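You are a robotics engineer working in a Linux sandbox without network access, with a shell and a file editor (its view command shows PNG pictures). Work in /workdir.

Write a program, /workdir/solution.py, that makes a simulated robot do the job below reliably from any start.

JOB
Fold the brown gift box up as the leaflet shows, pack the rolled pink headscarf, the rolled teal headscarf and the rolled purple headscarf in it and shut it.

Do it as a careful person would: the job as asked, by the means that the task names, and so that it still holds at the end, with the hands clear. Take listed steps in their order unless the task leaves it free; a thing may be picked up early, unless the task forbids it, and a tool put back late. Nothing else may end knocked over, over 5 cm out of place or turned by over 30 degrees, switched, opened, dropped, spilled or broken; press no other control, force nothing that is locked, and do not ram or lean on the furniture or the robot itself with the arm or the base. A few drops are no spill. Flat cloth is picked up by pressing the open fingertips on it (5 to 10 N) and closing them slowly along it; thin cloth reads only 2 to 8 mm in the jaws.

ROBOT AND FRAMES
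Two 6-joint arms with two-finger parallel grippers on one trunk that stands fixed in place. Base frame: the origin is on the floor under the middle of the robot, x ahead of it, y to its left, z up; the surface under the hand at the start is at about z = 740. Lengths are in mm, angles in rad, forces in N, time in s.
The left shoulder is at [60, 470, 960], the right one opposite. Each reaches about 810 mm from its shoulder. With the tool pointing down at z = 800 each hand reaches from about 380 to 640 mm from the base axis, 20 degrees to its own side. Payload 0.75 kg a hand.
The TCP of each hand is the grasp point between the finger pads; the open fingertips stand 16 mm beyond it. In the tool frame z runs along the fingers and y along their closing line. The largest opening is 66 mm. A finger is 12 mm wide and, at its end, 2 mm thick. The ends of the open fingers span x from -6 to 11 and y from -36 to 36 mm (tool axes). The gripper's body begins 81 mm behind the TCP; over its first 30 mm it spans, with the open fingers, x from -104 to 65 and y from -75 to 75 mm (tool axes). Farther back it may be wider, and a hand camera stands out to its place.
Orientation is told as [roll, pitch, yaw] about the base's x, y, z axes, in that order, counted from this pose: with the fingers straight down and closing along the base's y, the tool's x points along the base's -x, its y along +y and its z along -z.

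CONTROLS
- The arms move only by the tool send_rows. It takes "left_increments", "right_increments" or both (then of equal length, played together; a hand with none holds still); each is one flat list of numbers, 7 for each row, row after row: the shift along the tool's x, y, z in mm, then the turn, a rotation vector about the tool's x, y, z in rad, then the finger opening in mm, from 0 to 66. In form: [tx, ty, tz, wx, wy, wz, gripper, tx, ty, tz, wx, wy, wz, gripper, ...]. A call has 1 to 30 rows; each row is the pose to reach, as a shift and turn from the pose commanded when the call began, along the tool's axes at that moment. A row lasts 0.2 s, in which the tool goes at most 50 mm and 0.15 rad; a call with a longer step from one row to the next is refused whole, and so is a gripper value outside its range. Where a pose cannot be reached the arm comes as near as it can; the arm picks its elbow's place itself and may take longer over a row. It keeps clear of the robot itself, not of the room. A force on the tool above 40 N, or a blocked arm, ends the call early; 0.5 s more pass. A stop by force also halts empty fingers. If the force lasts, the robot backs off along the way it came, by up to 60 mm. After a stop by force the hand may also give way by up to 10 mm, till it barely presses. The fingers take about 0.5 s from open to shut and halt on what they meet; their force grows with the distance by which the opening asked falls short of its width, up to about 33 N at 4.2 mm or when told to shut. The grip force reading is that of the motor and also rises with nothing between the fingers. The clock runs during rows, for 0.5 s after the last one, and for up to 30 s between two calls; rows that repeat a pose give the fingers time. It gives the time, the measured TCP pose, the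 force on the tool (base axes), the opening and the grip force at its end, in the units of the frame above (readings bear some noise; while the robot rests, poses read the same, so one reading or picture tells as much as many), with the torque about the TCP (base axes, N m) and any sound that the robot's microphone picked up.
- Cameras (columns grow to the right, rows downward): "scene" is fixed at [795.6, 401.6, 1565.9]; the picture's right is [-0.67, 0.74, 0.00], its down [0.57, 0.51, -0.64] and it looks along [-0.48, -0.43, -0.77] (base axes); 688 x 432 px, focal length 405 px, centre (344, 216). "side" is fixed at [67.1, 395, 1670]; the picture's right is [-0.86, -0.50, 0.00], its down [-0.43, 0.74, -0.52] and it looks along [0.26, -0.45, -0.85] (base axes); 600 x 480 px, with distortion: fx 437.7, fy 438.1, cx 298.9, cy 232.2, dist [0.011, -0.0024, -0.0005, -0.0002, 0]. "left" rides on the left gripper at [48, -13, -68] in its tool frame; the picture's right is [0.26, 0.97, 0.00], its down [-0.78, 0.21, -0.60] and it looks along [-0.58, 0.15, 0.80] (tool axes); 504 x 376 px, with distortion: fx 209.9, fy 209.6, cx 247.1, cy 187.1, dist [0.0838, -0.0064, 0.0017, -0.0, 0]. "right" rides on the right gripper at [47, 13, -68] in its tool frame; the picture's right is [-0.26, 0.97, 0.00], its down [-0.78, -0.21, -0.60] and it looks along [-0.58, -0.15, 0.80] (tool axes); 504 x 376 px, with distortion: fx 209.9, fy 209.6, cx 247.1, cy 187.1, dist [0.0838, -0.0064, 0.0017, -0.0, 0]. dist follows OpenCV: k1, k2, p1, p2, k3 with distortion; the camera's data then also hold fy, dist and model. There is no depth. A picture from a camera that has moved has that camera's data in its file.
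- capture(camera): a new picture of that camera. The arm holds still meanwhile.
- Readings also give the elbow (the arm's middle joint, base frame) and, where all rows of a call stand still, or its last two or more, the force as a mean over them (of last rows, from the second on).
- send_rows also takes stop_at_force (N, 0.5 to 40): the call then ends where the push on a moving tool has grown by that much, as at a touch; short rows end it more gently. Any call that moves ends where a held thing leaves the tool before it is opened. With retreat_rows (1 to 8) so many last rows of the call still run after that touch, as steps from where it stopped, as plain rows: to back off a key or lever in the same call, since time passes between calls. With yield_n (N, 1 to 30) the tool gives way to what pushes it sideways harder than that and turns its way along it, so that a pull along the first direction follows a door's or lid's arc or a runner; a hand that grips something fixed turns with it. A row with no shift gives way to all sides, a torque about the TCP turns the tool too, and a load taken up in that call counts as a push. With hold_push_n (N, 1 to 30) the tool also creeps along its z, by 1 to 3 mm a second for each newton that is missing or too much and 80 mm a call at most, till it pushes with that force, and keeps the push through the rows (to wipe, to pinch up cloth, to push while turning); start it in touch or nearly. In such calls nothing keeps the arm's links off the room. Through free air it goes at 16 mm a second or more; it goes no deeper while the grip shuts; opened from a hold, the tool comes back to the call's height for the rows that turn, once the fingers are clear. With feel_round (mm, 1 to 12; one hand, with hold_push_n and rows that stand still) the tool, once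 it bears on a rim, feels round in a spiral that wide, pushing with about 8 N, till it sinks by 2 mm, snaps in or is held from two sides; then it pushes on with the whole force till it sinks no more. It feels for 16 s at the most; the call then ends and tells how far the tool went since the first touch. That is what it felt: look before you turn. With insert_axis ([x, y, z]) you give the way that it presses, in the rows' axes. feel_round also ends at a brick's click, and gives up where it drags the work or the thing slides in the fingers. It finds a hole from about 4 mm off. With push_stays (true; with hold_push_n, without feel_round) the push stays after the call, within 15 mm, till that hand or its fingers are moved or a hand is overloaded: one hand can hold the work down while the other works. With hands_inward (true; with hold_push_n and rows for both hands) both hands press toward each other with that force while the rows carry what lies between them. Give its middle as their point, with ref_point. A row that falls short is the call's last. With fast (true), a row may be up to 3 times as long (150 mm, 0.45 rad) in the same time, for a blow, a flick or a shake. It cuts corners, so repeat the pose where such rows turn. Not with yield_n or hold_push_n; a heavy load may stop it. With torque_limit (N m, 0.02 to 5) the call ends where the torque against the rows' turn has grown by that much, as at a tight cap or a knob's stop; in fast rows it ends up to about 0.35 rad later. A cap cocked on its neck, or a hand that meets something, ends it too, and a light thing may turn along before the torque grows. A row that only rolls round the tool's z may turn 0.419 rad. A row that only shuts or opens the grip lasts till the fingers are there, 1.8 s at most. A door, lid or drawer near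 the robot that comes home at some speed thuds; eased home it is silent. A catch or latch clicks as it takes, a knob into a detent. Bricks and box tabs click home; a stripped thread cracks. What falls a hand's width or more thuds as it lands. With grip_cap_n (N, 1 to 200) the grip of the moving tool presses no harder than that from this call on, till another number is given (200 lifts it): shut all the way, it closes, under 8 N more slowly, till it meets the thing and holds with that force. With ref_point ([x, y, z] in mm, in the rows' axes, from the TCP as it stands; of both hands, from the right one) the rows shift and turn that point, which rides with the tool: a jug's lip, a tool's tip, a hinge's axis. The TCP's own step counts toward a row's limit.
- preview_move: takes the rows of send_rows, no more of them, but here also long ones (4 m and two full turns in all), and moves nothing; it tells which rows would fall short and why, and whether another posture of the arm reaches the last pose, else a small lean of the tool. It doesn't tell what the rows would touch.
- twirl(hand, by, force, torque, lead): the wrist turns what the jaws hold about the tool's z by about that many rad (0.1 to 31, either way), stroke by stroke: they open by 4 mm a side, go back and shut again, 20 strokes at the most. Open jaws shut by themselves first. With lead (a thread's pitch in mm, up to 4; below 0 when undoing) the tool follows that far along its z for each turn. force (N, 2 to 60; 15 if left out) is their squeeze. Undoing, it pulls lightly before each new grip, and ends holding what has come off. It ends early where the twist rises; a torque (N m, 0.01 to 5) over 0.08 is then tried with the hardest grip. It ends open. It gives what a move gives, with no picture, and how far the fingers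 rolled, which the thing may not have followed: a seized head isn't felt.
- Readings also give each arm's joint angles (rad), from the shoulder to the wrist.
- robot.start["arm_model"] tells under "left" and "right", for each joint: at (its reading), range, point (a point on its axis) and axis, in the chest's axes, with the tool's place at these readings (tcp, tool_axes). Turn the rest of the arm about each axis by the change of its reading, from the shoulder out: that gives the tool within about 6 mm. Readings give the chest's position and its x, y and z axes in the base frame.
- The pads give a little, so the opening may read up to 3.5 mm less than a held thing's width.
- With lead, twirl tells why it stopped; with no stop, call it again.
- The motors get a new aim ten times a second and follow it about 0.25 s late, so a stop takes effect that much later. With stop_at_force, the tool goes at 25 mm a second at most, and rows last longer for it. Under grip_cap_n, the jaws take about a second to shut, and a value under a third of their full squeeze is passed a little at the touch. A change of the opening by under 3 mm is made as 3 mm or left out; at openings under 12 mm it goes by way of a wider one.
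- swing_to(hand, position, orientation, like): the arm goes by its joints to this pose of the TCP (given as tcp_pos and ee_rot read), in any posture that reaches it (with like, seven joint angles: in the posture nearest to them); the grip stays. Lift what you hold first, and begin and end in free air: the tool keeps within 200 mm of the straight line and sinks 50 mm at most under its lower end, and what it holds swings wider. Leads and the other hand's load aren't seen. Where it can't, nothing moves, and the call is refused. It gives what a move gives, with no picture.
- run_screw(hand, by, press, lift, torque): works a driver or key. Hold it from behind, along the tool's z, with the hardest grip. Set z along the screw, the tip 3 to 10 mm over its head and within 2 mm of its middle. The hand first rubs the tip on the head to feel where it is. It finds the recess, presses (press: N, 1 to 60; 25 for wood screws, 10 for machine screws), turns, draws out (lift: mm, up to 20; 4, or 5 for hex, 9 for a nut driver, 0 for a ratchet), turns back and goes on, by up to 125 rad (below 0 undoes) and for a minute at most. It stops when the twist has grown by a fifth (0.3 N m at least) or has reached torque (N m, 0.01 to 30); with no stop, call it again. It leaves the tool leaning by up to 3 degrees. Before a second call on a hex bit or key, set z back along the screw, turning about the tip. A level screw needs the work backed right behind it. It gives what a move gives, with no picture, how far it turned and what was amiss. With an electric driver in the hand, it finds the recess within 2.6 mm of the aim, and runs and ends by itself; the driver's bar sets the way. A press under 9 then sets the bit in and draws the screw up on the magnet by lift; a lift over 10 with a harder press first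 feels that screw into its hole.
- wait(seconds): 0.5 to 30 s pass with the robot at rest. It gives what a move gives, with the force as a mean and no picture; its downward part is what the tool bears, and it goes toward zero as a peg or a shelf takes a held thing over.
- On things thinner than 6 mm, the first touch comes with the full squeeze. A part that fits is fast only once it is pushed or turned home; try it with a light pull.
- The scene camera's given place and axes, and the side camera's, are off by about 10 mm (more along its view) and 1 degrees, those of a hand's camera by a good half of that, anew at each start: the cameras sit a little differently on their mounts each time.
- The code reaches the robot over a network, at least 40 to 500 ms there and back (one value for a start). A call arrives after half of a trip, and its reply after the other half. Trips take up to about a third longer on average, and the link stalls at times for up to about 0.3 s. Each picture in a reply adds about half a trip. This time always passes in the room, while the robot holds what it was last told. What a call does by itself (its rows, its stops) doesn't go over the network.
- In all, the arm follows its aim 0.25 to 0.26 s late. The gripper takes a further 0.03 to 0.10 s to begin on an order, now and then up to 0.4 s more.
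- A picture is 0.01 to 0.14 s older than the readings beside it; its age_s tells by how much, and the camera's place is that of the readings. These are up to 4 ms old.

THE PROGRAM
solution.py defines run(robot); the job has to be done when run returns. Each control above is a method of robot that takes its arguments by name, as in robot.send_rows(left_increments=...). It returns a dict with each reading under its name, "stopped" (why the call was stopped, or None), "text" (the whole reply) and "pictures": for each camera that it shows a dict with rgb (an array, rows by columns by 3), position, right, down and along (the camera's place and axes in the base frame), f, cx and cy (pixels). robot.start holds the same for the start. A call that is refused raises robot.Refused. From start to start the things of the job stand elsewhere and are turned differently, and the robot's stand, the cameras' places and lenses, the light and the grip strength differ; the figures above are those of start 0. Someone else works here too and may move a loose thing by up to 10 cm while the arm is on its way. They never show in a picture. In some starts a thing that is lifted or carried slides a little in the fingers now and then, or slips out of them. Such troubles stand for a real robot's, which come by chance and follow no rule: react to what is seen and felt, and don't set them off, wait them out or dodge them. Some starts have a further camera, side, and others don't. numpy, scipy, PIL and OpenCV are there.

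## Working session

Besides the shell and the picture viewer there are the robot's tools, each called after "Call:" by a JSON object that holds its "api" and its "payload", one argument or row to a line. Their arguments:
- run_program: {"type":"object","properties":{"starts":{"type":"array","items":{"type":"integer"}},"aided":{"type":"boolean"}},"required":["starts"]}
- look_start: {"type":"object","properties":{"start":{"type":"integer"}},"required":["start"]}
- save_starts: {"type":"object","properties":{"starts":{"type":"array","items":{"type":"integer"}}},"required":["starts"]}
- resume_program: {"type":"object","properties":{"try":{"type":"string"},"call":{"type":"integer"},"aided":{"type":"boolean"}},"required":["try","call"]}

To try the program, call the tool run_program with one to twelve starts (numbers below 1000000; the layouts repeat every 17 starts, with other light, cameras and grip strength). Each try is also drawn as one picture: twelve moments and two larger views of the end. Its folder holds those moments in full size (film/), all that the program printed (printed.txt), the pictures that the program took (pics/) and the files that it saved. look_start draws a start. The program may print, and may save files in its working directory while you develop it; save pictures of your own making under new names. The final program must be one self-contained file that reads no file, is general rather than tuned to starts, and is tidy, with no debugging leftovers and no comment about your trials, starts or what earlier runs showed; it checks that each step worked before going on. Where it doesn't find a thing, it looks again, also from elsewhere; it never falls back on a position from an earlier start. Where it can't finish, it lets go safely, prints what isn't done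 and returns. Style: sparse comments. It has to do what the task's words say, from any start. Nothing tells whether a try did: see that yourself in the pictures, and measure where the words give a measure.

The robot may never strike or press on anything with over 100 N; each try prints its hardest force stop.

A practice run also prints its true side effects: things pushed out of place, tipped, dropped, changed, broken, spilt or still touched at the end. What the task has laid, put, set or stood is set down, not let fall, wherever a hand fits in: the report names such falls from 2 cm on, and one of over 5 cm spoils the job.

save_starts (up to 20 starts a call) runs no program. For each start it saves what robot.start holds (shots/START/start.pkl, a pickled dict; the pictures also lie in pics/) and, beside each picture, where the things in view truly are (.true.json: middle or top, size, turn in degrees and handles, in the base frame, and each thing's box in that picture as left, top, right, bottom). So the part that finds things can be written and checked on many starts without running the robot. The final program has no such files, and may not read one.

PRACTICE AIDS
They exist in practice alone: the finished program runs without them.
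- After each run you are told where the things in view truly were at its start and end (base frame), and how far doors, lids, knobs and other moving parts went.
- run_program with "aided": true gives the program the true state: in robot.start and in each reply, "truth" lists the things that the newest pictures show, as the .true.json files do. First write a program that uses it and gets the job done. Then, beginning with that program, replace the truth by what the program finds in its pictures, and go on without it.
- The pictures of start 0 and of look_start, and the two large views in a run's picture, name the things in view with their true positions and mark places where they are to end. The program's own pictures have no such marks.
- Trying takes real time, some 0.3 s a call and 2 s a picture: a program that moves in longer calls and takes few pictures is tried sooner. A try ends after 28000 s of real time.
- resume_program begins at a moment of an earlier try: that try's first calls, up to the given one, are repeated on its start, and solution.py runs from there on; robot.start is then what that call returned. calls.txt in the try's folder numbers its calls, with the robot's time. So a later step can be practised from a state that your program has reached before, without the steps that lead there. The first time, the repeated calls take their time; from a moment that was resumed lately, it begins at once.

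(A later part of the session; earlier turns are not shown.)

```bash
cd /workdir; cat src/55_look.py src/60_fold.py
```

```text
# ---------------------------------------------------------------- looking

def look_pose(hand, point, sight, side, distance, pitch=0.3):
    """The tool pose that shows a point just above the fingers, with the camera on the given side of them."""
    R = aim(sight, side) @ rot_y(pitch)
    return point - unit(sight) * distance - R @ hand.eye, R


def slanted(way, tilt):
    """Downward, but tilted towards a compass way."""
    return rot_z(way)[:, 0] * np.sin(tilt) - UP * np.cos(tilt)


LOCKED = {"front": 89.5, "top": 81, "inner": 98, "side+": 89.3, "side-": 89.3, "front ear+": 89.6, "front ear-": 89.6}


class Looker(Mover):
    def __init__(self, robot):
        super().__init__(robot)
        self.fixed = [name for name in robot.start["pictures"] if name not in ("left", "right")]
        self.greys, self.stands, self.table, self.seen, self.locked = {}, {}, None, {}, False

    def on_table(self, points):
        return sample(self.table.astype(np.uint8), (points - PLAN[0, 0])[:, 1::-1] / CELL, 0).all()

    def picture(self, camera):
        hand = camera if isinstance(camera, Hand) else None
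        name = hand.name if hand else camera
        view = View(self.robot.capture(camera=name)["pictures"][name], hand, self.greys.get(name))
        view.p, view.R = self.stands.get(name, (view.p, view.R))
        return view

    def look(self, hand, choices, clearance=20):
        """A picture from the first of some poses that is safe to reach, or None."""
        things, other = self.things(), self.other(hand)
        for pose in choices:
            q = hand.solve(*pose)
            if q is None or ease(q) < 3:
                continue
            shape = Shape(hand, q, 66)
            if min(room_gap(shape, self.leaflet), shape.gap(things)) < clearance:
                continue
            if shape.gap_to_arm(self.shape(other)) < clearance + 15:
                if other.holding is not None:
                    continue
                self.park(other)
            self.go(hand, pose, 66)
            self.play({hand: [(q, 66)] * 2})
            return self.picture(hand)

    def fixed_views(self):
        return [self.picture(name) for name in self.fixed]

    def overview(self, hand):
        """Pictures of this hand's half of the table, from high up."""
        views = []
        for x, y, z, ahead, inward in ((300, 150, 1000, 0.15, 0.15), (330, 330, 1010, 0.5, 0.1), (290, 370, 990, 0, 0)):
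            R = aim((ahead, -inward * hand.side, -1), (-1, 0, 0))
            views.append(self.look(hand, [(vec(x, y * hand.side, z), R)]))
        return [v for v in views if v]

    def gauge_views(self, hand):
        """Pictures of the flat blank with the wrist in many postures."""
        views = []
        for y, yaw, tilt, height in ((60, -1.7, 0.1, 230), (0, -0.6, 0.3, 210), (40, 0.4, -0.1, 250), (-30, 1.4, 0.35, 200), (60, 2.2, 0.1, 230)):
            side = rot_z(hand.side * (yaw - 1)) @ vec(-1, 0, 0)
            sight = unit(-UP + side * (tilt - 0.3) + vec(0, -0.25 * hand.side, 0))
            point = self.box.at(0, 50 + hand.side * y, 0)
            tries = sorted(product((0, 30, 60), (0, -30, 30, -60, 60), (0, 50, 100)), key=np.linalg.norm)
            views.append(self.look(hand, [look_pose(hand, point + (dx, dy * hand.side, 0), sight, side, (height + dz) / -sight[2])
                                          for dz, dx, dy in tries], 40))
        return [v for v in views if v]

    def survey(self):
        """Finds the things on the table, and how the arms' readings are off."""
        self.park(*sorted(self.hands, key=lambda h: -h.pose()[0][1] * h.side))
        fixed, views = self.fixed_views(), []
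        for hand in self.hands:
            own = self.overview(hand)
            if not hand.mount:
                fit_eye(hand, own)
            self.greys[hand.name] = np.median([v.grey.real for v in own]) + 1j * np.median([v.grey.imag for v in own])
            views += own
        self.box, self.leaflet = find_blank(views + fixed), find_leaflet(views + fixed)
        if not self.box:
            raise Failed("the blank is not in sight")
        for hand in self.hands:
            views += self.gauge_views(hand)
            self.park(hand)
        for view in views:
            line_up(view, self.box)
        for _ in range(2):
            self.box, good, misfit = calibrate(self.hands, views, self.box)
        self.debug(f"calib {misfit}")
        if min(sum(v.hand is h for v in good) for h in self.hands) < 5 or len(good) < 0.8 * len(misfit):
            raise Failed("the hand cameras don't agree on the blank")
        for name, view in zip(self.fixed, self.fixed_views()):
            line_up(view, self.box)
            self.stands[name] = view.p, view.R
        self.leaflet = find_leaflet(views)
        self.scarves = {name: find_scarf(views, name) for name in HUES}
        self.table = find_table(views, self.things()[:-1])
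        self.views = views + fixed

    def box_views(self, name):
        """Pictures of a panel from both ends of the box, by the hands that are free."""
        point, views = 0.75 * self.box.points([name]).mean(0) + 0.25 * self.box.at(0, 0, 0), []
        free = [h for h in self.hands if h.holding is None]
        for hand, turned in zip(free * 2, (0, 0 if len(free) > 1 else 1, 1)):
            choices = []
            for tilt, distance, swing in sorted(product((35, 22, 48, 10), (270, 320, 230), (0, -25, 25)), key=lambda c: abs(c[0] - 35) + abs(c[1] - 270) / 4 + abs(c[2])):
                way = self.box.yaw + hand.side * rad((-20 if turned else -90) + swing)
                choices.append(look_pose(hand, point, slanted(way, rad(tilt)), -rot_z(way)[:, 0], distance, 0.36))
            views.append(self.look(hand, choices))
        return [v for v in views if v]

    def known(self):
        return LOCKED if self.locked else {}

    def locate(self, name):
        """Finds the box anew; where it isn't about as expected, both hands stand off and search for it."""
        names = [] if name == "base" else family("back" if name == "lid" else name)
        names += ["front ear+", "front ear-"] * (name in ("top", "front"))
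        guesses = [self.box, self.box.copy(**self.seen)]
        for attempt in range(3):
            views, known = self.box_views(name), self.known()
            if name == "front" and self.clicks > 1:
                known = {n: a for n, a in LOCKED.items() if n != "front"}
            box, share = find_box(views, guesses, names, known)
            if share < 0.55:
                box, share = find_box(views, [box], names, known)
            self.located(name, views, box, share)
            held = any(hand.holding is not None for hand in self.hands)
            if share > 0.5 - 0.05 * attempt - 0.08 * held:
                self.box, self.seen = box, box.angles
                self.locked = self.clicks > 1 and box.angles["front"] > 78
                return self.spot_scarves(views)
            if held:
                raise Failed("the box isn't as it should be")
            self.park(*self.hands)
            sights = [Sight(v) for v in self.fixed_views() + self.overview(self.left) + self.overview(self.right)]
            self.box = max((find_place(sights, guess, 64) for guess in guesses), key=lambda b: sum(s.score(b) for s in sights))
            guesses = [self.box, self.box.copy(**self.seen)]
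            if attempt:
                names, self.clicks = list(PANELS)[1:], 2 * self.locked
        raise Failed("the box is not in sight")

    def located(self, name, views, box, share):
        pass

    def spot_scarves(self, views):
        for name, known in self.scarves.items():
            seen = find_scarf(views, name)
            if seen and (not known or np.linalg.norm(seen.middle - known.middle) > 20):
                self.scarves[name] = seen

    def confirm(self, hand):
        """Makes sure, just before a hand touches the box, that it hasn't been moved."""
        self.play({hand: [(hand.goal, hand.grip)]})
        sight = Sight(self.picture(hand))
        box = find_place([sight], self.box, 32)
        gain = (sight.score(box) - sight.score(self.box)) / np.abs(sight.votes).sum()
        self.confirmed(sight.view, box, gain)
        if gain > 0.035:
            raise Failed("the box has moved")

    def confirmed(self, view, box, gain):
        pass


# ---------------------------------------------------------------- folding

SHOVE = 13.0


class Crease:
    """A crease whose inner panel lies on the table, seen in section: u outward from it, z up from the table."""

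    def __init__(self, box, name):
        _, point, out, outline = PANELS[name]
        outline = PANELS[{"top": "inner", "back": "lid"}.get(name, name)][3]
        self.out, self.along = box.way(*out, 0), box.way(out[1], -out[0], 0)
        reach = (np.array(outline) - point) @ out
        self.width = reach.max()
        rim = np.array(outline)[reach > self.width - 0.1] @ (out[1], -out[0])
        self.middle = box.at(*point, 0) + self.along * (rim.max() + rim.min()) / 2
        self.half = (rim.max() - rim.min()) / 2

    def at(self, u, z, spot):
        return self.middle + self.out * u + UP * z + self.along * spot

    def on_panel(self, angle, r, off=0.0):
        """A point r from the crease and off behind the panel's outer face."""
        c, s = np.cos(rad(angle)), np.sin(rad(angle))
        return r * c + (CARD / 2 + off) * s, CARD / 2 + r * s - (CARD / 2 + off) * c

    def axes(self, roll, lean, flip):
        """Jaws across the crease; the wrist lies outward by roll and along the crease by lean."""
        back = np.cos(rad(lean)) * (np.cos(rad(roll)) * UP + np.sin(rad(roll)) * self.out) + np.sin(rad(lean)) * self.along
        across = np.cos(rad(roll)) * self.out - np.sin(rad(roll)) * UP
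        return aim(-back, cross(across * flip, -back))


def sprung(angle):
    """Where a crease comes to rest after it was bent so far."""
    return 0.56 * angle - 2


class Folder(Looker):
    def expect(self, holder, **angles):
        shift, holder.anchor = holder.drift(), holder.tip()
        self.box = Box(self.box.x + shift[0], self.box.y + shift[1], self.box.yaw, self.box.angles | angles)

    def standing(self, but=(), box=None):
        """Points on the scarves and on the card that is off the table."""
        points = (box or self.box).points([n for n in PANELS if n not in but])
        return np.vstack([points[points[:, 2] > TABLE + 9]] + [s.points() for s in self.scarves.values() if s])

    def poke(self, hand, name, top, spot, lean, flip, width):
        """The outer finger's pad slides along the table into a flat panel's edge and takes it up by friction."""
        crease = Crease(self.box, name)
        R = crease.axes(np.degrees(4.5 / width), lean, flip)
        pose = lambda u, z: touch_pose(crease.at(u, z, spot), R, flip, width)
        force = lambda u, z: crease.out * u + UP * z
        rim, angles = crease.width, np.linspace(0, top, 9)
        self.go(hand, pose(rim + 7, 25), width)
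        self.slide(hand, pose(rim + 6, 4), step=8)
        self.settle(hand, within=1.5)
        self.follow(hand, [pose(rim + u, 0.3) for u in (6, 6, 6, 3, 0, 0, 0, 0)],
                    push=[force(u, z) for u, z in ((0, -2), (0, -4), (0, -4), (-2, -4), (-4, -4), (-7, -4), (1 - SHOVE, -3), (-SHOVE, -3))])
        self.follow(hand, [pose(*crease.on_panel(a, rim, -0.5)) for a in angles],
                    push=[force(*rot_z(rad(a))[:2, :2] @ (-SHOVE, 1 + min(a, 15) * 16 / rim)) for a in angles])
        self.debug("poked", hand, crease)
        self.unload(hand)
        u, z = crease.on_panel(top, rim)
        self.follow(hand, [pose(u + 6, z + 8)] * 2 + [pose(rim + 10, z + 8)], push=np.zeros(3))

    @staticmethod
    def sweep_poses(crease, spot, lean, flip, width, roll, end, rest, top, count):
        """The outer finger comes down beside the raised edge, takes it up and goes on round the crease."""
        edge = lambda angle: vec(*crease.on_panel(angle, crease.width))
        under = np.clip(edge(rest)[1] - 4.5, 2, 10)
        face = under * vec(np.tan(rad(roll + 5)), 1)
        tips = [(edge(rest) - face + (11, 30), 0), (edge(rest) - face + (9, 0), 0)]
        for angle in np.linspace(rest, top, count):
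            t = np.clip((angle - 40) / 45, 0, 1)
            tip = (1 - t) * (edge(angle) - face - (4, 0)) + t * vec(*crease.on_panel(angle, crease.width - 10))
            tips.append((tip, np.clip((angle - 50) / 70, 0, 1)))
        widths = [width + t * (28 - width) for _, t in tips]
        return [touch_pose(crease.at(*tip, spot), crease.axes(roll + t * (end - roll), lean, flip), flip, w)
                for (tip, t), w in zip(tips, widths)], widths

    def rest(self, name):
        return self.box.angles[name] + self.box.angles.get({"top": "inner", "back": "lid"}.get(name), 0)

    def plan_sweep(self, name, top):
        crease, options = Crease(self.box, name), []
        for hand, flip, lean, spot, (width, roll), end in product(
                self.hands, (1, -1), (0, 15, -15, 28, -28, 38, -38), (0, 0.6, -0.6), ((40, 20), (66, 20), (66, 12), (66, 6)), (12, 40)):
            how = spot * min(crease.half, 50), lean, flip, width, roll, end
            poses, widths = self.sweep_poses(crease, *how, self.rest(name), top, 4)
            poses = [touch_pose(crease.at(crease.width, 0, how[0]), crease.axes(5, lean, flip), flip, width)] + poses
            options.append(Move(hand, poses, [width] + widths, abs(lean) / 6 + 2 * abs(spot) - roll / 6, how))
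        works = self.rate(options, self.standing(family(name)))
        swept = np.vstack([self.standing(box=self.box.copy(**{name: a})) for a in (90, min(top, 160))])
        if name == "top":
            spots = [(abs(x) / 15 + (y + 102) / 4, (x, y)) for x in (-20, -10, 0, 10, 20) for y in (-95, -102)]
        elif PANELS[name][0] == "base":
            spots = [(abs(y) / 25, (x, y)) for x in (-25, 25) for y in (-45, -20, 20, 45)]
        else:
            spots = [((200 - y) / 25 if name == "flap" else abs(y - 190) / 25, (x, y)) for x in (-45, 0, 45) for y in (150, 180, 220)]
        holds = self.holds(spots, swept, width=14 if name == "top" else 36)
        shove = -SHOVE * crease.out
        return self.pair([m.lean_on(shove, 0) for m in works], [m.lean_on(-shove * BRACE - 24 * UP, -1) for m in holds])

    def sweep(self, name, top):
        score, work, hold = self.plan_sweep(name, top)
        hand = work.hand
        self.hold(hold, 24)
        self.debug(f"sweep {name} {hand.name} {np.round(work.how)} {score:.0f}", hold.hand)
        if self.rest(name) < 8.5:
            self.poke(hand, name, 40, *work.how[:4])
            self.expect(hold.hand, **{name: 18})
            self.locate(name)
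            if self.rest(name) < 8.5:
                raise Failed(f"the {name} stayed flat")
        crease = Crease(self.box, name)
        poses, widths = self.sweep_poses(crease, *work.how, self.rest(name), top, int(top / 9))
        self.go(hand, poses[0], widths[0])
        self.slide(hand, poses[1], step=8)
        self.settle(hand, within=1.5)
        self.follow(hand, between(poses[1], poses[2], 5))
        self.drive(hand, poses[3:], widths[3:], chunk=3, limit=26)
        self.debug("top", hand, crease)
        self.unload(hand)
        back = poses[:1:-1]
        self.follow(hand, back[:len(back) * 2 // 3])
        self.expect(hold.hand, **{name: sprung(top)})
        self.lift(hand, 45)
        self.lift(hold.hand, 25)

    def forks(self, name, spots, avoid):
        """Holds with the jaws astride a wall and the inner tip on the base: leaning out, then leaning in."""
        crease, options = Crease(self.box, name), []
        top = crease.on_panel(self.box.angles[name], crease.width)[0] - CARD / 2
        for hand, flip, lean, (cost, spot) in product(self.hands, (1, -1), (12, -12, 22, -22, 32, -32, 42, -42), spots):
            poses = [touch_pose(crease.at(u, z, spot - np.tan(rad(lean)) * (CARD - z) * 0.5), crease.axes(roll, lean, flip))
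                     for u, z, roll in ((top, 80, 3), (top, 38, 3), (0, CARD, -4), (0, CARD, 3))]
            options.append(Move(hand, poses, [44, 44, 5, 5], cost + abs(lean) / 12))
        return self.rate(options, avoid)

    def fork(self, move, name):
        hand, crease = move.hand, Crease(self.box, name)
        self.make_room(move)
        self.go(hand, move.poses[0], 44)
        self.confirm(hand)
        down = between(*move.poses[:2], 12) + between(move.poses[1], raised(move.poses[3], 6), 6)
        self.follow(hand, down, np.interp(np.arange(len(down)), [0, len(down) - 5, len(down) - 1], [44, 44, 16]))
        self.follow(hand, [raised(move.poses[3], 5)] * 3 + [raised(move.poses[3], 1)], 5)
        hand.holding = self.press(hand, -UP * 20)
        hand.anchor = hand.tip() - crease.out * ((hand.tip() - crease.middle) @ crease.out)
        self.expect(hand)

    def unfork(self, move):
        hand = move.hand
        self.unload(hand)
        self.follow(hand, [hand.pose(), raised(hand.pose(), 6)], push=np.zeros(3))
        self.follow(hand, [raised(hand.pose(), 2)] * 2 + between(hand.pose(), move.poses[1], 8)[1:] + move.poses[:1], 44)

    def ear_poses(self, name, R, angles):
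        side, (_, y), (_, out), outline = PANELS[name]
        touches = []
        for angle in angles:
            box = self.box.copy(**{name: angle, side: 87})
            F, t = box.frames()[name]
            touches.append(backed(touch_pose(F @ vec(np.sign(outline[0][0]) * 126, y + out * 34, 0) + t, R), box, name))
        return zip(*touches)

    def plan_ear(self, name, top):
        options, side, first = [], PANELS[name][0], self.box.angles[name] - 22
        for hand, lean, way, yaw in product(self.hands, (0, 15, 28, 42), (-45, -20, 0, 20, 45), range(0, 360, 90)):
            if lean or not way:
                back = rot_z(hand.side * rad(90 - way))[:, 0]
                R = aim(-UP * np.cos(rad(lean)) - back * np.sin(rad(lean)), rot_z(rad(yaw) + self.box.yaw)[:, 0])
                poses, depths = self.ear_poses(name, R, np.linspace(first, top, 4))
                options.append(Move(hand, [raised(poses[0], 30), *poses], 0, max(depths) / 4 + lean / 20, R))
        avoid = self.standing([side, name])
        works = self.rate(options, avoid)
        away = np.sign(Crease(self.box, side).along @ self.box.way(0, -PANELS[name][1][1], 0))
        return self.pair(works, self.forks(side, [(0, 5 * away), (2, 20 * away), (2, -10 * away)], avoid))

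    def ear(self, name, top):
        score, work, hold = self.plan_ear(name, top)
        self.fork(hold, PANELS[name][0])
        hand, (poses, _) = work.hand, self.ear_poses(name, work.how, np.linspace(self.box.angles[name] - 22, top, 17))
        self.debug(f"ear {name} {hand.name} {score:.0f}", hold.hand)
        self.go(hand, raised(poses[0], 30), 0)
        self.slide(hand, poses[0], step=10)
        self.settle(hand, within=2)
        self.follow(hand, poses[:4])
        if self.drive(hand, poses[4:10], chunk=3, limit=14):
            hold.hand.goal = hold.hand.solve(*hold.poses[2], 10)
            self.drive(hand, poses[10:], chunk=3, limit=14)
        self.debug(f"top {work.how[:, 2]} {work.cost:.1f}", hand)
        reached = np.argmin([np.linalg.norm(p - hand.pose()[0]) for p, _ in poses])
        self.unload(hand)
        self.follow(hand, poses[reached::-1][:10])
        self.expect(hold.hand, **{name: sprung(top * (reached - 2) / 14) - 4})
        self.lift(hand, 40)
        self.unfork(hold)

    def raise_poses(self, spot, lean, flip, count):
        """The outer finger slides in under the front wall and stands it up."""
        crease, rest = Crease(self.box, "front"), self.box.angles["front"]
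        start = vec(*crease.on_panel(rest, 38, 4))
        start[1] = max(start[1], 4)
        tips = [start + (50, 42), start + (12, 0), start] + [crease.on_panel(a, 37) for a in np.linspace(rest + 5, 89, count)]
        return [touch_pose(crease.at(*tip, spot), crease.axes(48, lean, flip), flip, 66) for tip in tips]

    def roll_poses(self, spot, lean, flip, angles):
        """With the outer finger on the front wall, the inner one takes the inner wall over and down."""
        crease, poses, widths = Crease(self.box, "front"), [], []
        for rolled in angles:
            F, t = self.box.copy(front=89, top=min(rolled, 90), inner=max(rolled - 90, 0)).frames()["inner"]
            point = F @ vec(0, -126.3 - 33, 0) + t - crease.middle
            tip = vec(point @ crease.out, point[2])
            u, z = crease.on_panel(89, 36) - tip
            roll = np.clip(np.degrees(np.arctan2(-z, u)), -8, 50)
            widths.append(u / np.cos(rad(roll)) + 0.06 * (roll < -7) * (50 - tip[1]))
            poses.append(touch_pose(crease.at(*tip, spot), crease.axes(roll, lean, flip), -flip, widths[-1]))
        return poses, widths

    def pry(self, hand, spot, lean, flip):
        """The outer fingertip wedges the front wall up at the creased wall top."""
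        crease = Crease(self.box, "front")
        pose = lambda u, z: touch_pose(crease.at(u, z, spot), crease.axes(45, lean, flip), flip, 66)
        force = lambda u, z: crease.out * u + UP * z
        self.go(hand, pose(98, 46), 66)
        self.slide(hand, pose(56, 5), step=10)
        self.settle(hand, within=1.5)
        self.follow(hand, [pose(u, 1.5) for u in (56, 56, 53, 50, 50, 50)], push=[force(u, -2) for u in (0, 0, -2, -5, -9, -10)])
        angles = np.linspace(0, 45, 9)
        arc = [pose(*crease.on_panel(a, 50, -1.5)) for a in angles]
        self.follow(hand, arc, push=[force(*rot_z(rad(a))[:2, :2] @ (-10, min(7, a / 2))) for a in angles])
        self.debug("pried", hand, crease)
        self.unload(hand)
        self.follow(hand, [arc[5], pose(52, 20), pose(60, 20)], push=np.zeros(3))

    def plan_roll(self):
        options = []
        for flip, lean, spot in product((1, -1), (0, 12, -12), (0, 20, -20)):
            poses, widths = self.roll_poses(spot, lean, flip, (60, 100, 140, 180))
            poses = self.raise_poses(spot, lean, flip, 2) + poses + [self.lock_pose(spot, lean, flip, -26, 5, -14, 35)]
            options.append(Move(self.right, poses, [66] * 5 + widths + [35], abs(lean) / 6 + abs(spot) / 10, (spot, lean, flip)))
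        standing = self.standing(family("front"))
        holds = self.holds([((45 - y) / 15, (0, y)) for y in (25, 45)], standing, [self.left])
        return self.pair(self.rate(options, standing), holds)

    def roll(self):
        """Stands the front wall up, and rolls the inner wall over the ears until its tabs click."""
        score, work, hold = self.plan_roll()
        hand = work.hand
        self.hold(hold, 26)
        if self.box.angles["front"] < 78:
            self.clicks = 0
        if self.box.angles["front"] < 15:
            self.pry(hand, *work.how)
            self.expect(hold.hand, front=27)
            self.locate("front")
            if self.box.angles["front"] < 15:
                raise Failed("the front wall stayed flat")
        poses = self.raise_poses(*work.how, 9)
        self.go(hand, poses[0], 66)
        self.slide(hand, poses[1], step=8)
        self.settle(hand, within=1.5)
        self.slide(hand, poses[2], step=5)
        self.debug(f"roll {np.round(work.how)} {score:.0f}", hand)
        self.drive(hand, poses[3:])
        self.drive(hand, *self.roll_poses(*work.how, range(48, 91, 6)))
        # Easing off lets the ears spring out from under the inner wall.
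        angles = 80, 70, 60, 70, 78, 86, 92, 98, 105, 112, 120, 128, 136, 143, 150
        for _ in range(3):
            if self.drive(hand, *self.roll_poses(*work.how, angles), limit=27):
                break
            hand.load = np.zeros(6)
            self.debug("jam", hand)
        else:
            raise Failed("the inner wall jammed")
        self.debug("rolled", hand, Crease(self.box, "front"))
        self.lock(hand, *work.how)
        self.expect(hold.hand, **LOCKED)
        self.lift(hand, 70)
        self.lift(hold.hand, 25)

    def lock_pose(self, spot, lean, flip, u, z, roll, width):
        crease = Crease(self.box, "front")
        return touch_pose(crease.at(u, z, spot), crease.axes(roll, lean, flip), -flip, width)

    def lock(self, hand, spot, lean, flip):
        """Squeezes the inner wall against the front wall and presses its tabs into the slots."""
        crease, drift = Crease(self.box, "front"), self.other(hand).drift()
        pose = lambda *how: self.lock_pose(spot, lean, flip, *how)
        moved = lambda *how: [(p + drift, R) for p, R in [pose(*how)] * 4]
        for u, z, roll, width, grip in ((-23, 17, -10, 28, 27), (-25, 11, -12, 32, 30), (-26, 5, -14, 35, 32)):
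            self.drive(hand, [pose(u, z, roll, width)] * 2, grip)
        hand.load = np.zeros(6)
        self.follow(hand, moved(-22, 5, -14, 31), 0, push=np.zeros(3), slack=30)
        self.debug("squeezed", hand, crease)
        for roll, down in ((-8, 0), (-8, 12), (-14, 18), (-14, 22), (-10, 0), (-17, 22)):
            if self.clicks < 2:
                self.follow(hand, moved(-8, 5, roll, 10), push=-UP * down, slack=30)
                self.debug(f"down {down} {self.clicks}", hand, crease)
        self.unload(hand)
        self.follow(hand, [hand.pose()] * 3, 40, push=np.zeros(3), slack=60)
```

```bash
cd /workdir; cat src/70_lid.py src/80_pack.py src/90_job.py
```

```text
# ---------------------------------------------------------------- the lid

POISED = 154


def on_card(box, name, x, y, R, finger=0, width=0.0):
    """The pose in which a fingertip touches a panel's outer face."""
    F, t = box.frames()[name]
    return backed(touch_pose(F @ vec(x, y, 0) + t, R, finger, width), box, name, width)[0]


class Closer(Folder):
    def swung(self, angle):
        """The box with its lid turned by so much from flat: the back wall goes first."""
        back = min(max(0.6 * angle, angle - 9), 90)
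        return self.box.copy(back=back, lid=angle - back)

    def lid_poses(self, lean, flip, angles):
        """One finger pushes the lid over; at the last the other one backs the back wall."""
        crease, poses = Crease(self.box, "back"), []
        widths = np.interp(angles, (100, 120, 147, POISED, 168, 183), (6, 66, 66, 52.5, 58.5, 64))
        for angle, width in zip(angles, widths):
            R = crease.axes(np.interp(angle, (30, 100, 140, POISED), (55, 48, 35, 33)), lean, flip)
            reach = np.interp(angle, (50, 95, 125, 140), (124, 110, 62, 48))
            poses.append(on_card(self.swung(angle), "lid", 0, 119.5 + reach, R, -flip, width))
        return poses, widths

    def lid_moves(self, angles):
        return [Move(self.left, *self.lid_poses(*how, angles), abs(how[0]) / 4, how) for how in product((0, 10, -10, -20), (1, -1))]

    def wing_poses(self, R, angles):
        poses = []
        for angle in angles:
            F, t = self.swung(angle).frames()["wing-"]
            turned = turn(self.box.way(rad(angle) * 0.45, 0, 0)) @ R
            poses.append((F @ vec(-92 - 25, 210, CARD) + t - turned @ vec(TIP_X, 0, TIP_Z), turned))
        return poses

    def hoist(self, R):
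        """Takes the lid up by its near wing, so far that fingers fit under it afterwards."""
        hand, poses = self.left, self.wing_poses(R, np.arange(0, 65, 4))
        self.go(hand, raised(poses[0], 40), 30)
        self.slide(hand, poses[0], step=8)
        self.settle(hand, within=1.5)
        self.follow(hand, poses[:1] * 4, 1)
        self.debug("gripped", hand)
        self.drive(hand, poses, chunk=5, limit=14)
        self.debug("hoisted", hand, None, ("scene",))
        self.unload(hand)
        self.follow(hand, poses[:6:-1])
        self.follow(hand, poses[7:8] * 3, 30)
        self.lift(hand, 50)

    def push_lid(self, how, top):
        hand, rest = self.left, self.rest("back")
        poses, widths = self.lid_poses(*how, np.linspace(rest - 3, top, int((top - rest) / 5) + 2))
        start = poses[0][0] + self.box.way(0, 46, 0), poses[0][1]
        self.go(hand, start, widths[0])
        self.slide(hand, poses[0], step=8)
        self.drive(hand, poses, widths, chunk=4, limit=18)
        return poses

    def plan_back(self):
        swept = np.vstack([self.standing(box=self.swung(a)) for a in (0, 50, 80, 100)])
        holds = self.holds([((30 - y) / 15, (x, y)) for x in (0, 30) for y in (-10, 10, 30)], swept, [self.right])
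        grips = []
        for lean, flip in product((10, 20, 28), (1, -1)):
            R = self.box.R @ aim((0, -np.sin(rad(lean)), -np.cos(rad(lean))), (0, flip, 0))
            grips.append(Move(self.left, self.wing_poses(R, (0, 30, 64)), 30, abs(lean - 20) / 5, R))
        score, grip, hold = self.pair(self.rate(grips, self.standing(family("back"))), holds)
        other, work, _ = self.pair(self.rate(self.lid_moves((20, 50, 100)), self.standing(family("back"))), [hold])
        return min(score, other), grip, work, hold

    def raise_back(self):
        score, grip, work, hold = self.plan_back()
        self.hold(hold, 16)
        self.debug(f"back {score:.0f} {grip.how[:, 2]} {work.how} {hold.how[0]} {hold.how[1][:, 2]}", hold.hand)
        if self.rest("back") < 12:
            self.hoist(grip.how)
            self.expect(hold.hand, back=21, lid=3)
            self.locate("lid")
            if self.rest("back") < 12:
                raise Failed("the lid stayed flat")
        poses = self.push_lid(work.how, 101)
        self.debug("up", self.left, None, ("scene",))
        self.unload(self.left)
        self.follow(self.left, [pose for pose, a in zip(poses[::-1], range(12))])
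        self.slide(self.left, (self.left.pose()[0] + self.box.way(0, 35, 0), self.left.pose()[1]), step=10)
        self.expect(hold.hand, back=36, lid=2)
        self.lift(hold.hand, 25)

    def backing_poses(self, lean, flip):
        """For a lid that is bent already: one finger stands the back wall up, and the other takes the lid along."""
        crease = Crease(self.box, "back")
        ways = [(u, 55, 66) for u in np.linspace(110, 2, 14)] + list(np.linspace((2, 55, 66), (2, 33, 52.5), 7)[1:])
        return [touch_pose(crease.at(u, 43, 0), crease.axes(roll, lean, flip), flip, w) for u, roll, w in ways], [w for *_, w in ways]

    def tuck_poses(self, box, lean, flip):
        """The shut fingers' back meets the flap's edge and goes with it to just behind the wall top."""
        R, tips = Crease(box, "front").axes(22, lean, flip), []
        for angle in range(min(int(box.angles["flap"]), 60), 120, 7):
            F, t = box.copy(flap=angle).frames()["flap"]
            _, y, z = (F @ vec(0, 292.5, 0) + t - box.at(0, 0, 0)) @ box.R
            tips.append((0, y + 3, max(z - 17, 57)))
        tips = [tips[0] + vec(0, -22, 3)] + [tip for tip in tips if tip[1] < -58] + [(0, -56, 57)]
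        return [touch_pose(box.at(*tip), R, -flip, 4.2) for tip in tips]

    def plan_close(self):
        swept = np.vstack([self.standing(family("front"), self.swung(a)) for a in (100, 125, 140)])
        around = self.standing(family("back") + family("front"))
        works = self.rate(self.lid_moves((45, 90, 130, 180, POISED)), around)
        holds = self.holds([(0, (0, -68.5))], swept, [self.right], width=0, height=52, leans=(48,))
        score, work, hold = self.pair(works, holds)
        tucks = [Move(self.right, self.tuck_poses(self.swung(POISED), *how), 0, abs(how[0]) / 4, how)
                 for how in product((0, 10, -10), (1, -1))]
        other, _, tuck = self.pair([work], self.rate(tucks, around))
        return min(score, other), work, hold, tuck

    def nudge(self, hand, way, step=8):
        p, R = hand.pose()
        self.slide(hand, (p + self.box.way(*way), R), step=step)

    def bring_over(self, how):
        """Takes the lid over until its wings are in the box and hook the back wall up."""
        if self.box.angles["lid"] < 25:
            self.push_lid(how, 100)
            poses, widths = self.lid_poses(*how, [*range(105, 145, 5), 144, 148, 151, POISED])
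        else:
            poses, widths = self.backing_poses(*how)
            self.go(self.left, poses[0], widths[0])
        if not self.drive(self.left, poses, widths, chunk=4, limit=14):
            raise Failed("the lid doesn't come over")

    def bear_down(self, poses, widths):
        """The left hand adds force only downward, so as not to shove the box along."""
        hand, push = self.left, 0.0
        for i in range(len(poses) + 5):
            i = min(i, len(poses) - 1)
            self.follow(hand, [poses[i]] * 2, widths[i], push=-UP * push)
            lag = hand.pose()[0][2] - poses[i][0][2]
            if i == len(poses) - 1 and (lag < 1 or hand.force[2] > 22):
                break
            push = np.clip(push + 0.5 * lag, 0, 26)

    def tuck(self, how, lowering):
        """The right hand bends the flap in, and the left one bears the lid down until the flap is behind the wall."""
        left, right = self.hands
        left.holding, left.anchor = np.zeros(3), left.tip()
        self.locate("lid")
        if not 144 < self.rest("back") < 161:
            raise Failed("the lid isn't where it should be")
        poses = self.tuck_poses(self.box, *how)
        self.go(right, poses[0], 0)
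        self.settle(right, within=2)
        if not self.drive(right, poses[1:], chunk=3, limit=14):
            raise Failed("the flap doesn't bend")
        self.debug("bent", right)
        self.expect(left)
        self.bear_down(*lowering)
        self.debug(f"lowered L{left.force} m{self.miss(left):.1f}", right)
        self.unload(right)
        self.nudge(right, (0, -10, 1), 2)
        self.play({left: [(left.goal, left.grip)]}, {left: -UP * 3})
        self.nudge(right, (0, -50, 30), 10)
        self.box = self.swung(168).copy(flap=92)
        self.locate("lid")
        if self.box.angles["flap"] < 74 or self.rest("back") < 160:
            raise Failed("the flap stayed outside")

    def close(self):
        left, right = self.hands
        score, work, hold, tuck = self.plan_close()
        self.hold(hold, 20)
        self.debug(f"close {score:.0f} {work.how} {hold.how[1][:, 0]} {tuck.how}", right)
        self.bring_over(work.how)
        self.debug("over", left)
        self.expect(right)
        lowering, pressing = (self.lid_poses(*work.how, angles) for angles in ((157, 161, 165, 168), (172, 176, 180)))
        self.box = self.swung(POISED)
        self.lift(right, 4)
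        self.nudge(right, (0, -50, 10), 10)
        self.tuck(tuck.how, lowering)
        self.bear_down(*pressing)
        self.debug(f"pressed m{self.miss(left):.1f}", left, None, ("scene", "right"))
        self.lift(left, 30)
        self.nudge(left, (0, 60, 30))
        # Until the lid is seen to stay shut, the hands keep clear of where it would spring to.
        self.seen, self.box = self.box.copy(back=89, lid=91, flap=88).angles, self.box.copy(back=50, lid=52, flap=50)


# ---------------------------------------------------------------- the scarves

SLOTS = -51.0, 51.0, 0.0


def grasp_pose(scarf, lean, roll, flip, floor=0.0):
    """Jaws across a roll; the wrist lies along it by lean and across it by roll."""
    across, along, _ = rot_z(scarf.yaw).T
    lean, roll = rad(lean), rad(roll)
    back = np.cos(lean) * (np.cos(roll) * UP + np.sin(roll) * across) + np.sin(lean) * along
    R = aim(-back, cross((np.cos(roll) * across - np.sin(roll) * UP) * flip, -back))
    tips = 3.5 + 5 * abs(np.sin(lean)) + 31 * abs(np.sin(roll))
    return scarf.middle + UP * floor + R @ (-TIP_X, 0, (Scarf.HEIGHT / 2 - tips) / back[2] - TIP_Z), R


def hover(pose):
    """Over a grasp, where the hand camera has the whole roll in view."""
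    return pose[0] + 105 * UP + 20 * pose[1][:, 0] - 35 * pose[1][:, 2] * (1, 1, 0), pose[1]


class Packer(Closer):
    def in_box(self, scarf):
        """A roll's points in the box's own frame."""
        return (scarf.points() - self.box.at(0, 0, 0)) @ self.box.R

    def floor(self, scarf):
        return CARD * (np.linalg.norm(self.box.points() - scarf.middle, axis=1).min() < 16)

    def packed(self, name):
        if not self.scarves.get(name):
            return False
        x, y, _ = self.in_box(self.scarves[name]).T
        return np.abs(x).max() < 85 and -56 < y.min() and y.max() < 70

    def seek(self, name):
        """Looks for a roll: over the box and both halves of the table, then with the fixed cameras."""
        self.scarves[name] = None
        for _ in range(2):
            for views in (lambda: self.overview(self.right), lambda: self.overview(self.left), self.top_views, self.fixed_views):
                if scarf := find_scarf(views(), name):
                    self.scarves[name] = scarf
                    return
        raise Failed(f"the {name} headscarf is not in sight")

    def top_views(self):
        point = self.box.at(0, 5, 15)
        for hand in (self.right, self.left):
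            way = self.box.yaw - hand.side * np.pi / 2
            choices = [look_pose(hand, point, slanted(way, rad(tilt)), -rot_z(way)[:, 0], distance)
                       for tilt in (8, 16, 26) for distance in (260, 300)]
            if view := self.look(hand, choices):
                return [view]
        return []

    def plan_carry(self, name, targets):
        """The best grasp that takes a roll to one of the targets (cost, roll as it is to lie)."""
        scarf, options = self.scarves[name], []
        others = [s.points() for n, s in self.scarves.items() if s and n != name]
        avoid = np.vstack([p[p[:, 2] > TABLE + 9] for p in [self.box.points()] + others])
        floor = self.floor(scarf)
        for hand, *how in product(self.hands, (0, 12, -12, 24, -24, 36, -36), (0, 7, -7, 14, -14), (1, -1)):
            take = grasp_pose(scarf, *how, floor)
            options.append(Move(hand, [hover(take), take], 56, abs(how[0]) / 8 + abs(how[1]) / 2.5, how))
        best = -99, None, None
        for take in self.rate(options, avoid)[:40]:
            if worth(take.room) - take.cost < best[0]:
                break
            puts = []
            for (cost, target), half in product(targets, (0, np.pi)):
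                put = grasp_pose(Scarf(target.x, target.y, target.yaw + half), *take.how, self.floor(target) + 1)
                puts.append(Move(take.hand, [raised(put, 80), put], 44, cost, target))
            for put in self.rate(puts, avoid, card=lambda gap: 12 + gap)[:1]:
                if (score := worth(min(take.room, put.room)) - take.cost - put.cost) > best[0]:
                    best = score, take, put
        if not best[1]:
            raise Failed(f"no grasp for the {name} headscarf")
        return best

    def carry(self, name, targets):
        for _ in range(5):
            if not self.scarves.get(name):
                self.seek(name)
            known, (_, take, put) = self.scarves[name], self.plan_carry(name, targets)
            hand = take.hand
            self.make_room(take)
            self.go(hand, take.poses[0], 66)
            self.play({hand: [(hand.goal, 66)] * 2})
            seen = self.scarves[name] = find_scarf([self.picture(hand)], name)
            if seen and np.linalg.norm(seen.middle - known.middle) < 12 and abs(wrap(seen.yaw - known.yaw, np.pi)) < 0.2:
                break
        else:
            raise Failed(f"the {name} headscarf keeps moving")
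        seen.yaw = known.yaw + wrap(seen.yaw - known.yaw, np.pi)
        pose = grasp_pose(seen, *take.how, self.floor(seen))
        self.slide(hand, raised(pose, 32), 58 if self.floor(seen) else 64, step=15)
        self.settle(hand, within=2)
        self.slide(hand, pose, step=6)
        self.follow(hand, [pose] * 6, 0, grip_cap_n=14)
        self.debug(f"grasp {name} {hand.name} {take.how}", hand)
        self.scarves[name], hand.laden = None, True
        self.slide(hand, raised(pose, 8), step=4)
        self.still_held(hand)
        self.slide(hand, raised(pose, 40), step=10)
        self.still_held(hand)
        self.make_room(put)
        self.go(hand, put.poses[0])
        self.settle(hand, within=2)
        self.still_held(hand)
        self.debug("carried", hand)
        self.slide(hand, raised(put.poses[1], 30), step=12)
        self.settle(hand, within=2)
        self.slide(hand, put.poses[1], step=5)
        self.debug("put", hand)
        self.follow(hand, put.poses[1:] * 3, 46.5, grip_cap_n=200)
        self.scarves[name], hand.laden = put.how, False
        self.slide(hand, put.poses[0], step=10)
        self.scarves[name] = find_scarf([v for v in [self.look(hand, [hover(put.poses[1])], 8)] if v], name)

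    def still_held(self, hand):
        if hand.width < 18:
            self.play({hand: [(hand.goal, 66)] * 2}, grip_cap_n=200)
            hand.laden = False
            raise Failed("the headscarf is not in the fingers")

    def set_aside(self, name, taken):
        """Lays a roll on the nearest bare piece of table that is well clear of the given points."""
        scarf, spots = self.scarves[name], []
        taken = np.vstack([taken, self.box.points()] + [s.points() for n, s in self.scarves.items() if s and n != name])
        near = cKDTree(taken[:, :2])
        for x, y, yaw in product(range(300, 541, 30), range(-520, 521, 20), (0, np.pi / 2)):
            spot = Scarf(x, y, yaw)
            points = spot.points()
            if (near.query(points[:, :2])[0].min() > 45 and self.leaflet_gap(points) > 70
                    and self.on_table(spot.at(Scarf.SKIN * (2, 1.4, 0)))):
                spots.append((np.linalg.norm(spot.middle - scarf.middle) / 40 + abs(x - 390) / 60, spot))
        self.carry(name, sorted(spots, key=lambda s: s[0])[:12])

    def pack(self, name):
        others = [self.in_box(s)[:, 0].mean() for n, s in self.scarves.items() if n != name and self.packed(n)]
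        free = [x for x in SLOTS if all(abs(x - other) > 27 for other in others)] or [0.0]
        targets = [(6 * (x == 0), Scarf(*self.box.at(x, 4, 0)[:2], self.box.yaw)) for x in free]
        if not self.scarves.get(name):
            self.seek(name)
        try:
            self.plan_carry(name, targets)
        except Failed:
            self.set_aside(name, self.scarves[name].points())
        self.carry(name, targets)
        self.look_inside()

    def look_inside(self):
        views = self.top_views()
        for name, known in self.scarves.items():
            seen = find_scarf(views, name)
            if seen or known and np.linalg.norm(self.in_box(known).mean(0)) < 90:
                self.scarves[name] = seen


# ---------------------------------------------------------------- the job

@dataclass
class Step:
    title: str
    panel: str
    plan: Callable
    act: Callable
    done: Callable
    zone: tuple
    enough: float
    wish: tuple = (396, -25)

    def area(self, box):
        """Points on the piece of table that the hands work over."""
        x0, x1, y0, y1 = self.zone
        return box.at(np.array(list(product(np.linspace(x0, x1, 9), np.linspace(y0, y1, 9), (0,)))))


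class Job(Packer):
    def steps(self):
        def crease(title, name, top, least, *where, plan=self.plan_sweep, act=self.sweep):
            return Step(title, name, lambda: plan(name, top), lambda: act(name, top), lambda: self.rest(name) > least, *where)

        def ear(title, name, zone):
            return crease(title, name, 158, 68, zone, 3, plan=self.plan_ear, act=self.ear)

        def scarf(name):
            return Step(f"packing the {name} headscarf", "base", None, lambda: self.pack(name), lambda: self.packed(name), None, 0)

        angle = lambda name: self.box.angles[name]
        return [
            crease("raising the far side", "side+", 151, 76, (-40, 185, -70, 70), 6, (370, -25)),
            crease("raising the near side", "side-", 151, 76, (-185, 40, -70, 70), 6),
            ear("folding in the far front ear", "front ear+", (-40, 125, -150, 20)),
            ear("folding in the far back ear", "back ear+", (-40, 125, -20, 150)),
            ear("folding in the near front ear", "front ear-", (-165, 40, -150, 20)),
            ear("folding in the near back ear", "back ear-", (-165, 40, -20, 150)),
            crease("creasing the wall top", "top", 108, 45, (-70, 70, -240, 0), -4),
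            Step("rolling the front wall in", "front", self.plan_roll, self.roll,
                 lambda: self.locked, (-70, 70, -290, 50), 2),
            crease("folding in the far wing", "wing+", 176, 80, (-40, 172, 160, 240), 6, (385, -60)),
            crease("folding in the near wing", "wing-", 176, 80, (-175, 40, 160, 240), 6, (396, -60)),
            crease("creasing the flap", "flap", 98, 36, (-70, 70, 150, 350), 6, (390, -60)),
            Step("raising the back wall", "lid", self.plan_back, self.raise_back, lambda: self.rest("back") > 28,
                 (-150, 130, -180, 310), 7, (380, -60)),
            *map(scarf, HUES),
            Step("shutting the lid", "lid", None, self.close, lambda: angle("back") > 80 and self.rest("back") > 174, None, 0),
        ]

    def borne(self, step, box):
        """Whether the table lies under the base, and under the fingers that are to take a panel up."""
        points = box.points(["base", step.panel])
        return self.on_table(points[points[:, 2] < TABLE + 9] - (10, 0, 0))

    def rim_free(self, name, box):
        if "side" not in name and "wing" not in name:
            return True
        crease = Crease(box, name)
        rim = np.array([crease.at(crease.width, 0, 0.6 * side * min(crease.half, 50)) for side in (-1, 1)])
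        return any(p[0] > 234 and self.leaflet_gap(p[None] + 30 * crease.out) > 0 for p in rim)

    def merit(self, step, box):
        """How well a step can be done with the box in some place, if the scarves are out of the way."""
        known, self.box, self.scarves = (self.box, self.scarves), box, {}
        try:
            return step.plan()[0] - 10 * (not self.borne(step, box))
        except Failed:
            return -20
        finally:
            self.box, self.scarves = known

    def best_place(self, step):
        places = []
        for x, y, yaw in product(range(272, 441, 6), range(-145, 176, 20), range(-24, 25, 4)):
            cost = np.linalg.norm((x - step.wish[0], 0.35 * (y - step.wish[1]), 2.5 * yaw))
            places.append((cost + 0.1 * np.hypot(x - self.box.x, y - self.box.y), x, y, rad(yaw)))
        tried = []
        for cost, *place in sorted(places):
            box = Box(*place, self.box.angles)
            if (self.rim_free(step.panel, box) and self.leaflet_gap(box.points()) > 6 and self.borne(step, box)
                    and all(np.linalg.norm((place - vec(b.x, b.y, b.yaw)) * (1, 0.35, 140)) > 7 + len(tried) / 2 for _, b in tried)):
                tried.append((self.merit(step, box) - cost / 60, box))
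                if tried[-1][0] > step.enough + 1 or len(tried) > 24:
                    break
        return max(tried, key=lambda t: t[0], default=(-20, None))

    def clear(self, points):
        """Moves the scarves that lie near the points out of all the steps' way."""
        near = cKDTree(points[:, :2])
        for name, scarf in self.scarves.items():
            if scarf and near.query(scarf.points()[:, :2])[0].min() < 22:
                later = [s.area(Box(*s.wish, 0)) for s in self.steps() if s.zone and not s.done()]
                self.set_aside(name, np.vstack([points] + later))

    def place(self, step):
        """Drags the box to where both hands have room for a step."""
        for attempt in range(3):
            merit = self.merit(step, self.box)
            if merit >= step.enough - attempt:
                break
            better, target = self.best_place(step)
            if better < merit + 0.5 + attempt:
                break
            track = self.track(target)
            self.clear(np.vstack([b.points() for b in track[::3] + track[-1:]]))
            self.drag(track, self.standing())
            self.locate("base")
        self.clear(step.area(self.box))

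    def attempt(self, title, act):
        try:
            act()
            return True
        except (Failed, self.robot.Refused) as trouble:
            print(f"{title}: {trouble}")
            self.withdraw()
            return False

    def insist(self, title, act):
        if not any(self.attempt(title, act) for _ in range(3)):
            raise Failed(f"{title} failed")

    def work(self, step):
        for _ in range(7):
            self.attempt(step.title, lambda: (step.plan and self.place(step), step.act()))
            self.insist("looking at the box", lambda: self.locate(step.panel))
            if step.done():
                return
        raise Failed(f"{step.title} failed")


def run(robot):
    job = Job(robot)
    steps = job.steps()
    try:
        job.insist("looking at the table", job.survey)
        while steps:
            job.work(steps[0])
            del steps[0]
        print("The box is folded, packed and shut.")
    except Failed as trouble:
        print(f"Stopped, as {trouble}. Not done: {', '.join(step.title for step in steps)}.")
    job.withdraw()
    for hand in job.hands:
        job.attempt("taking the hands away", lambda: job.park(hand))
```

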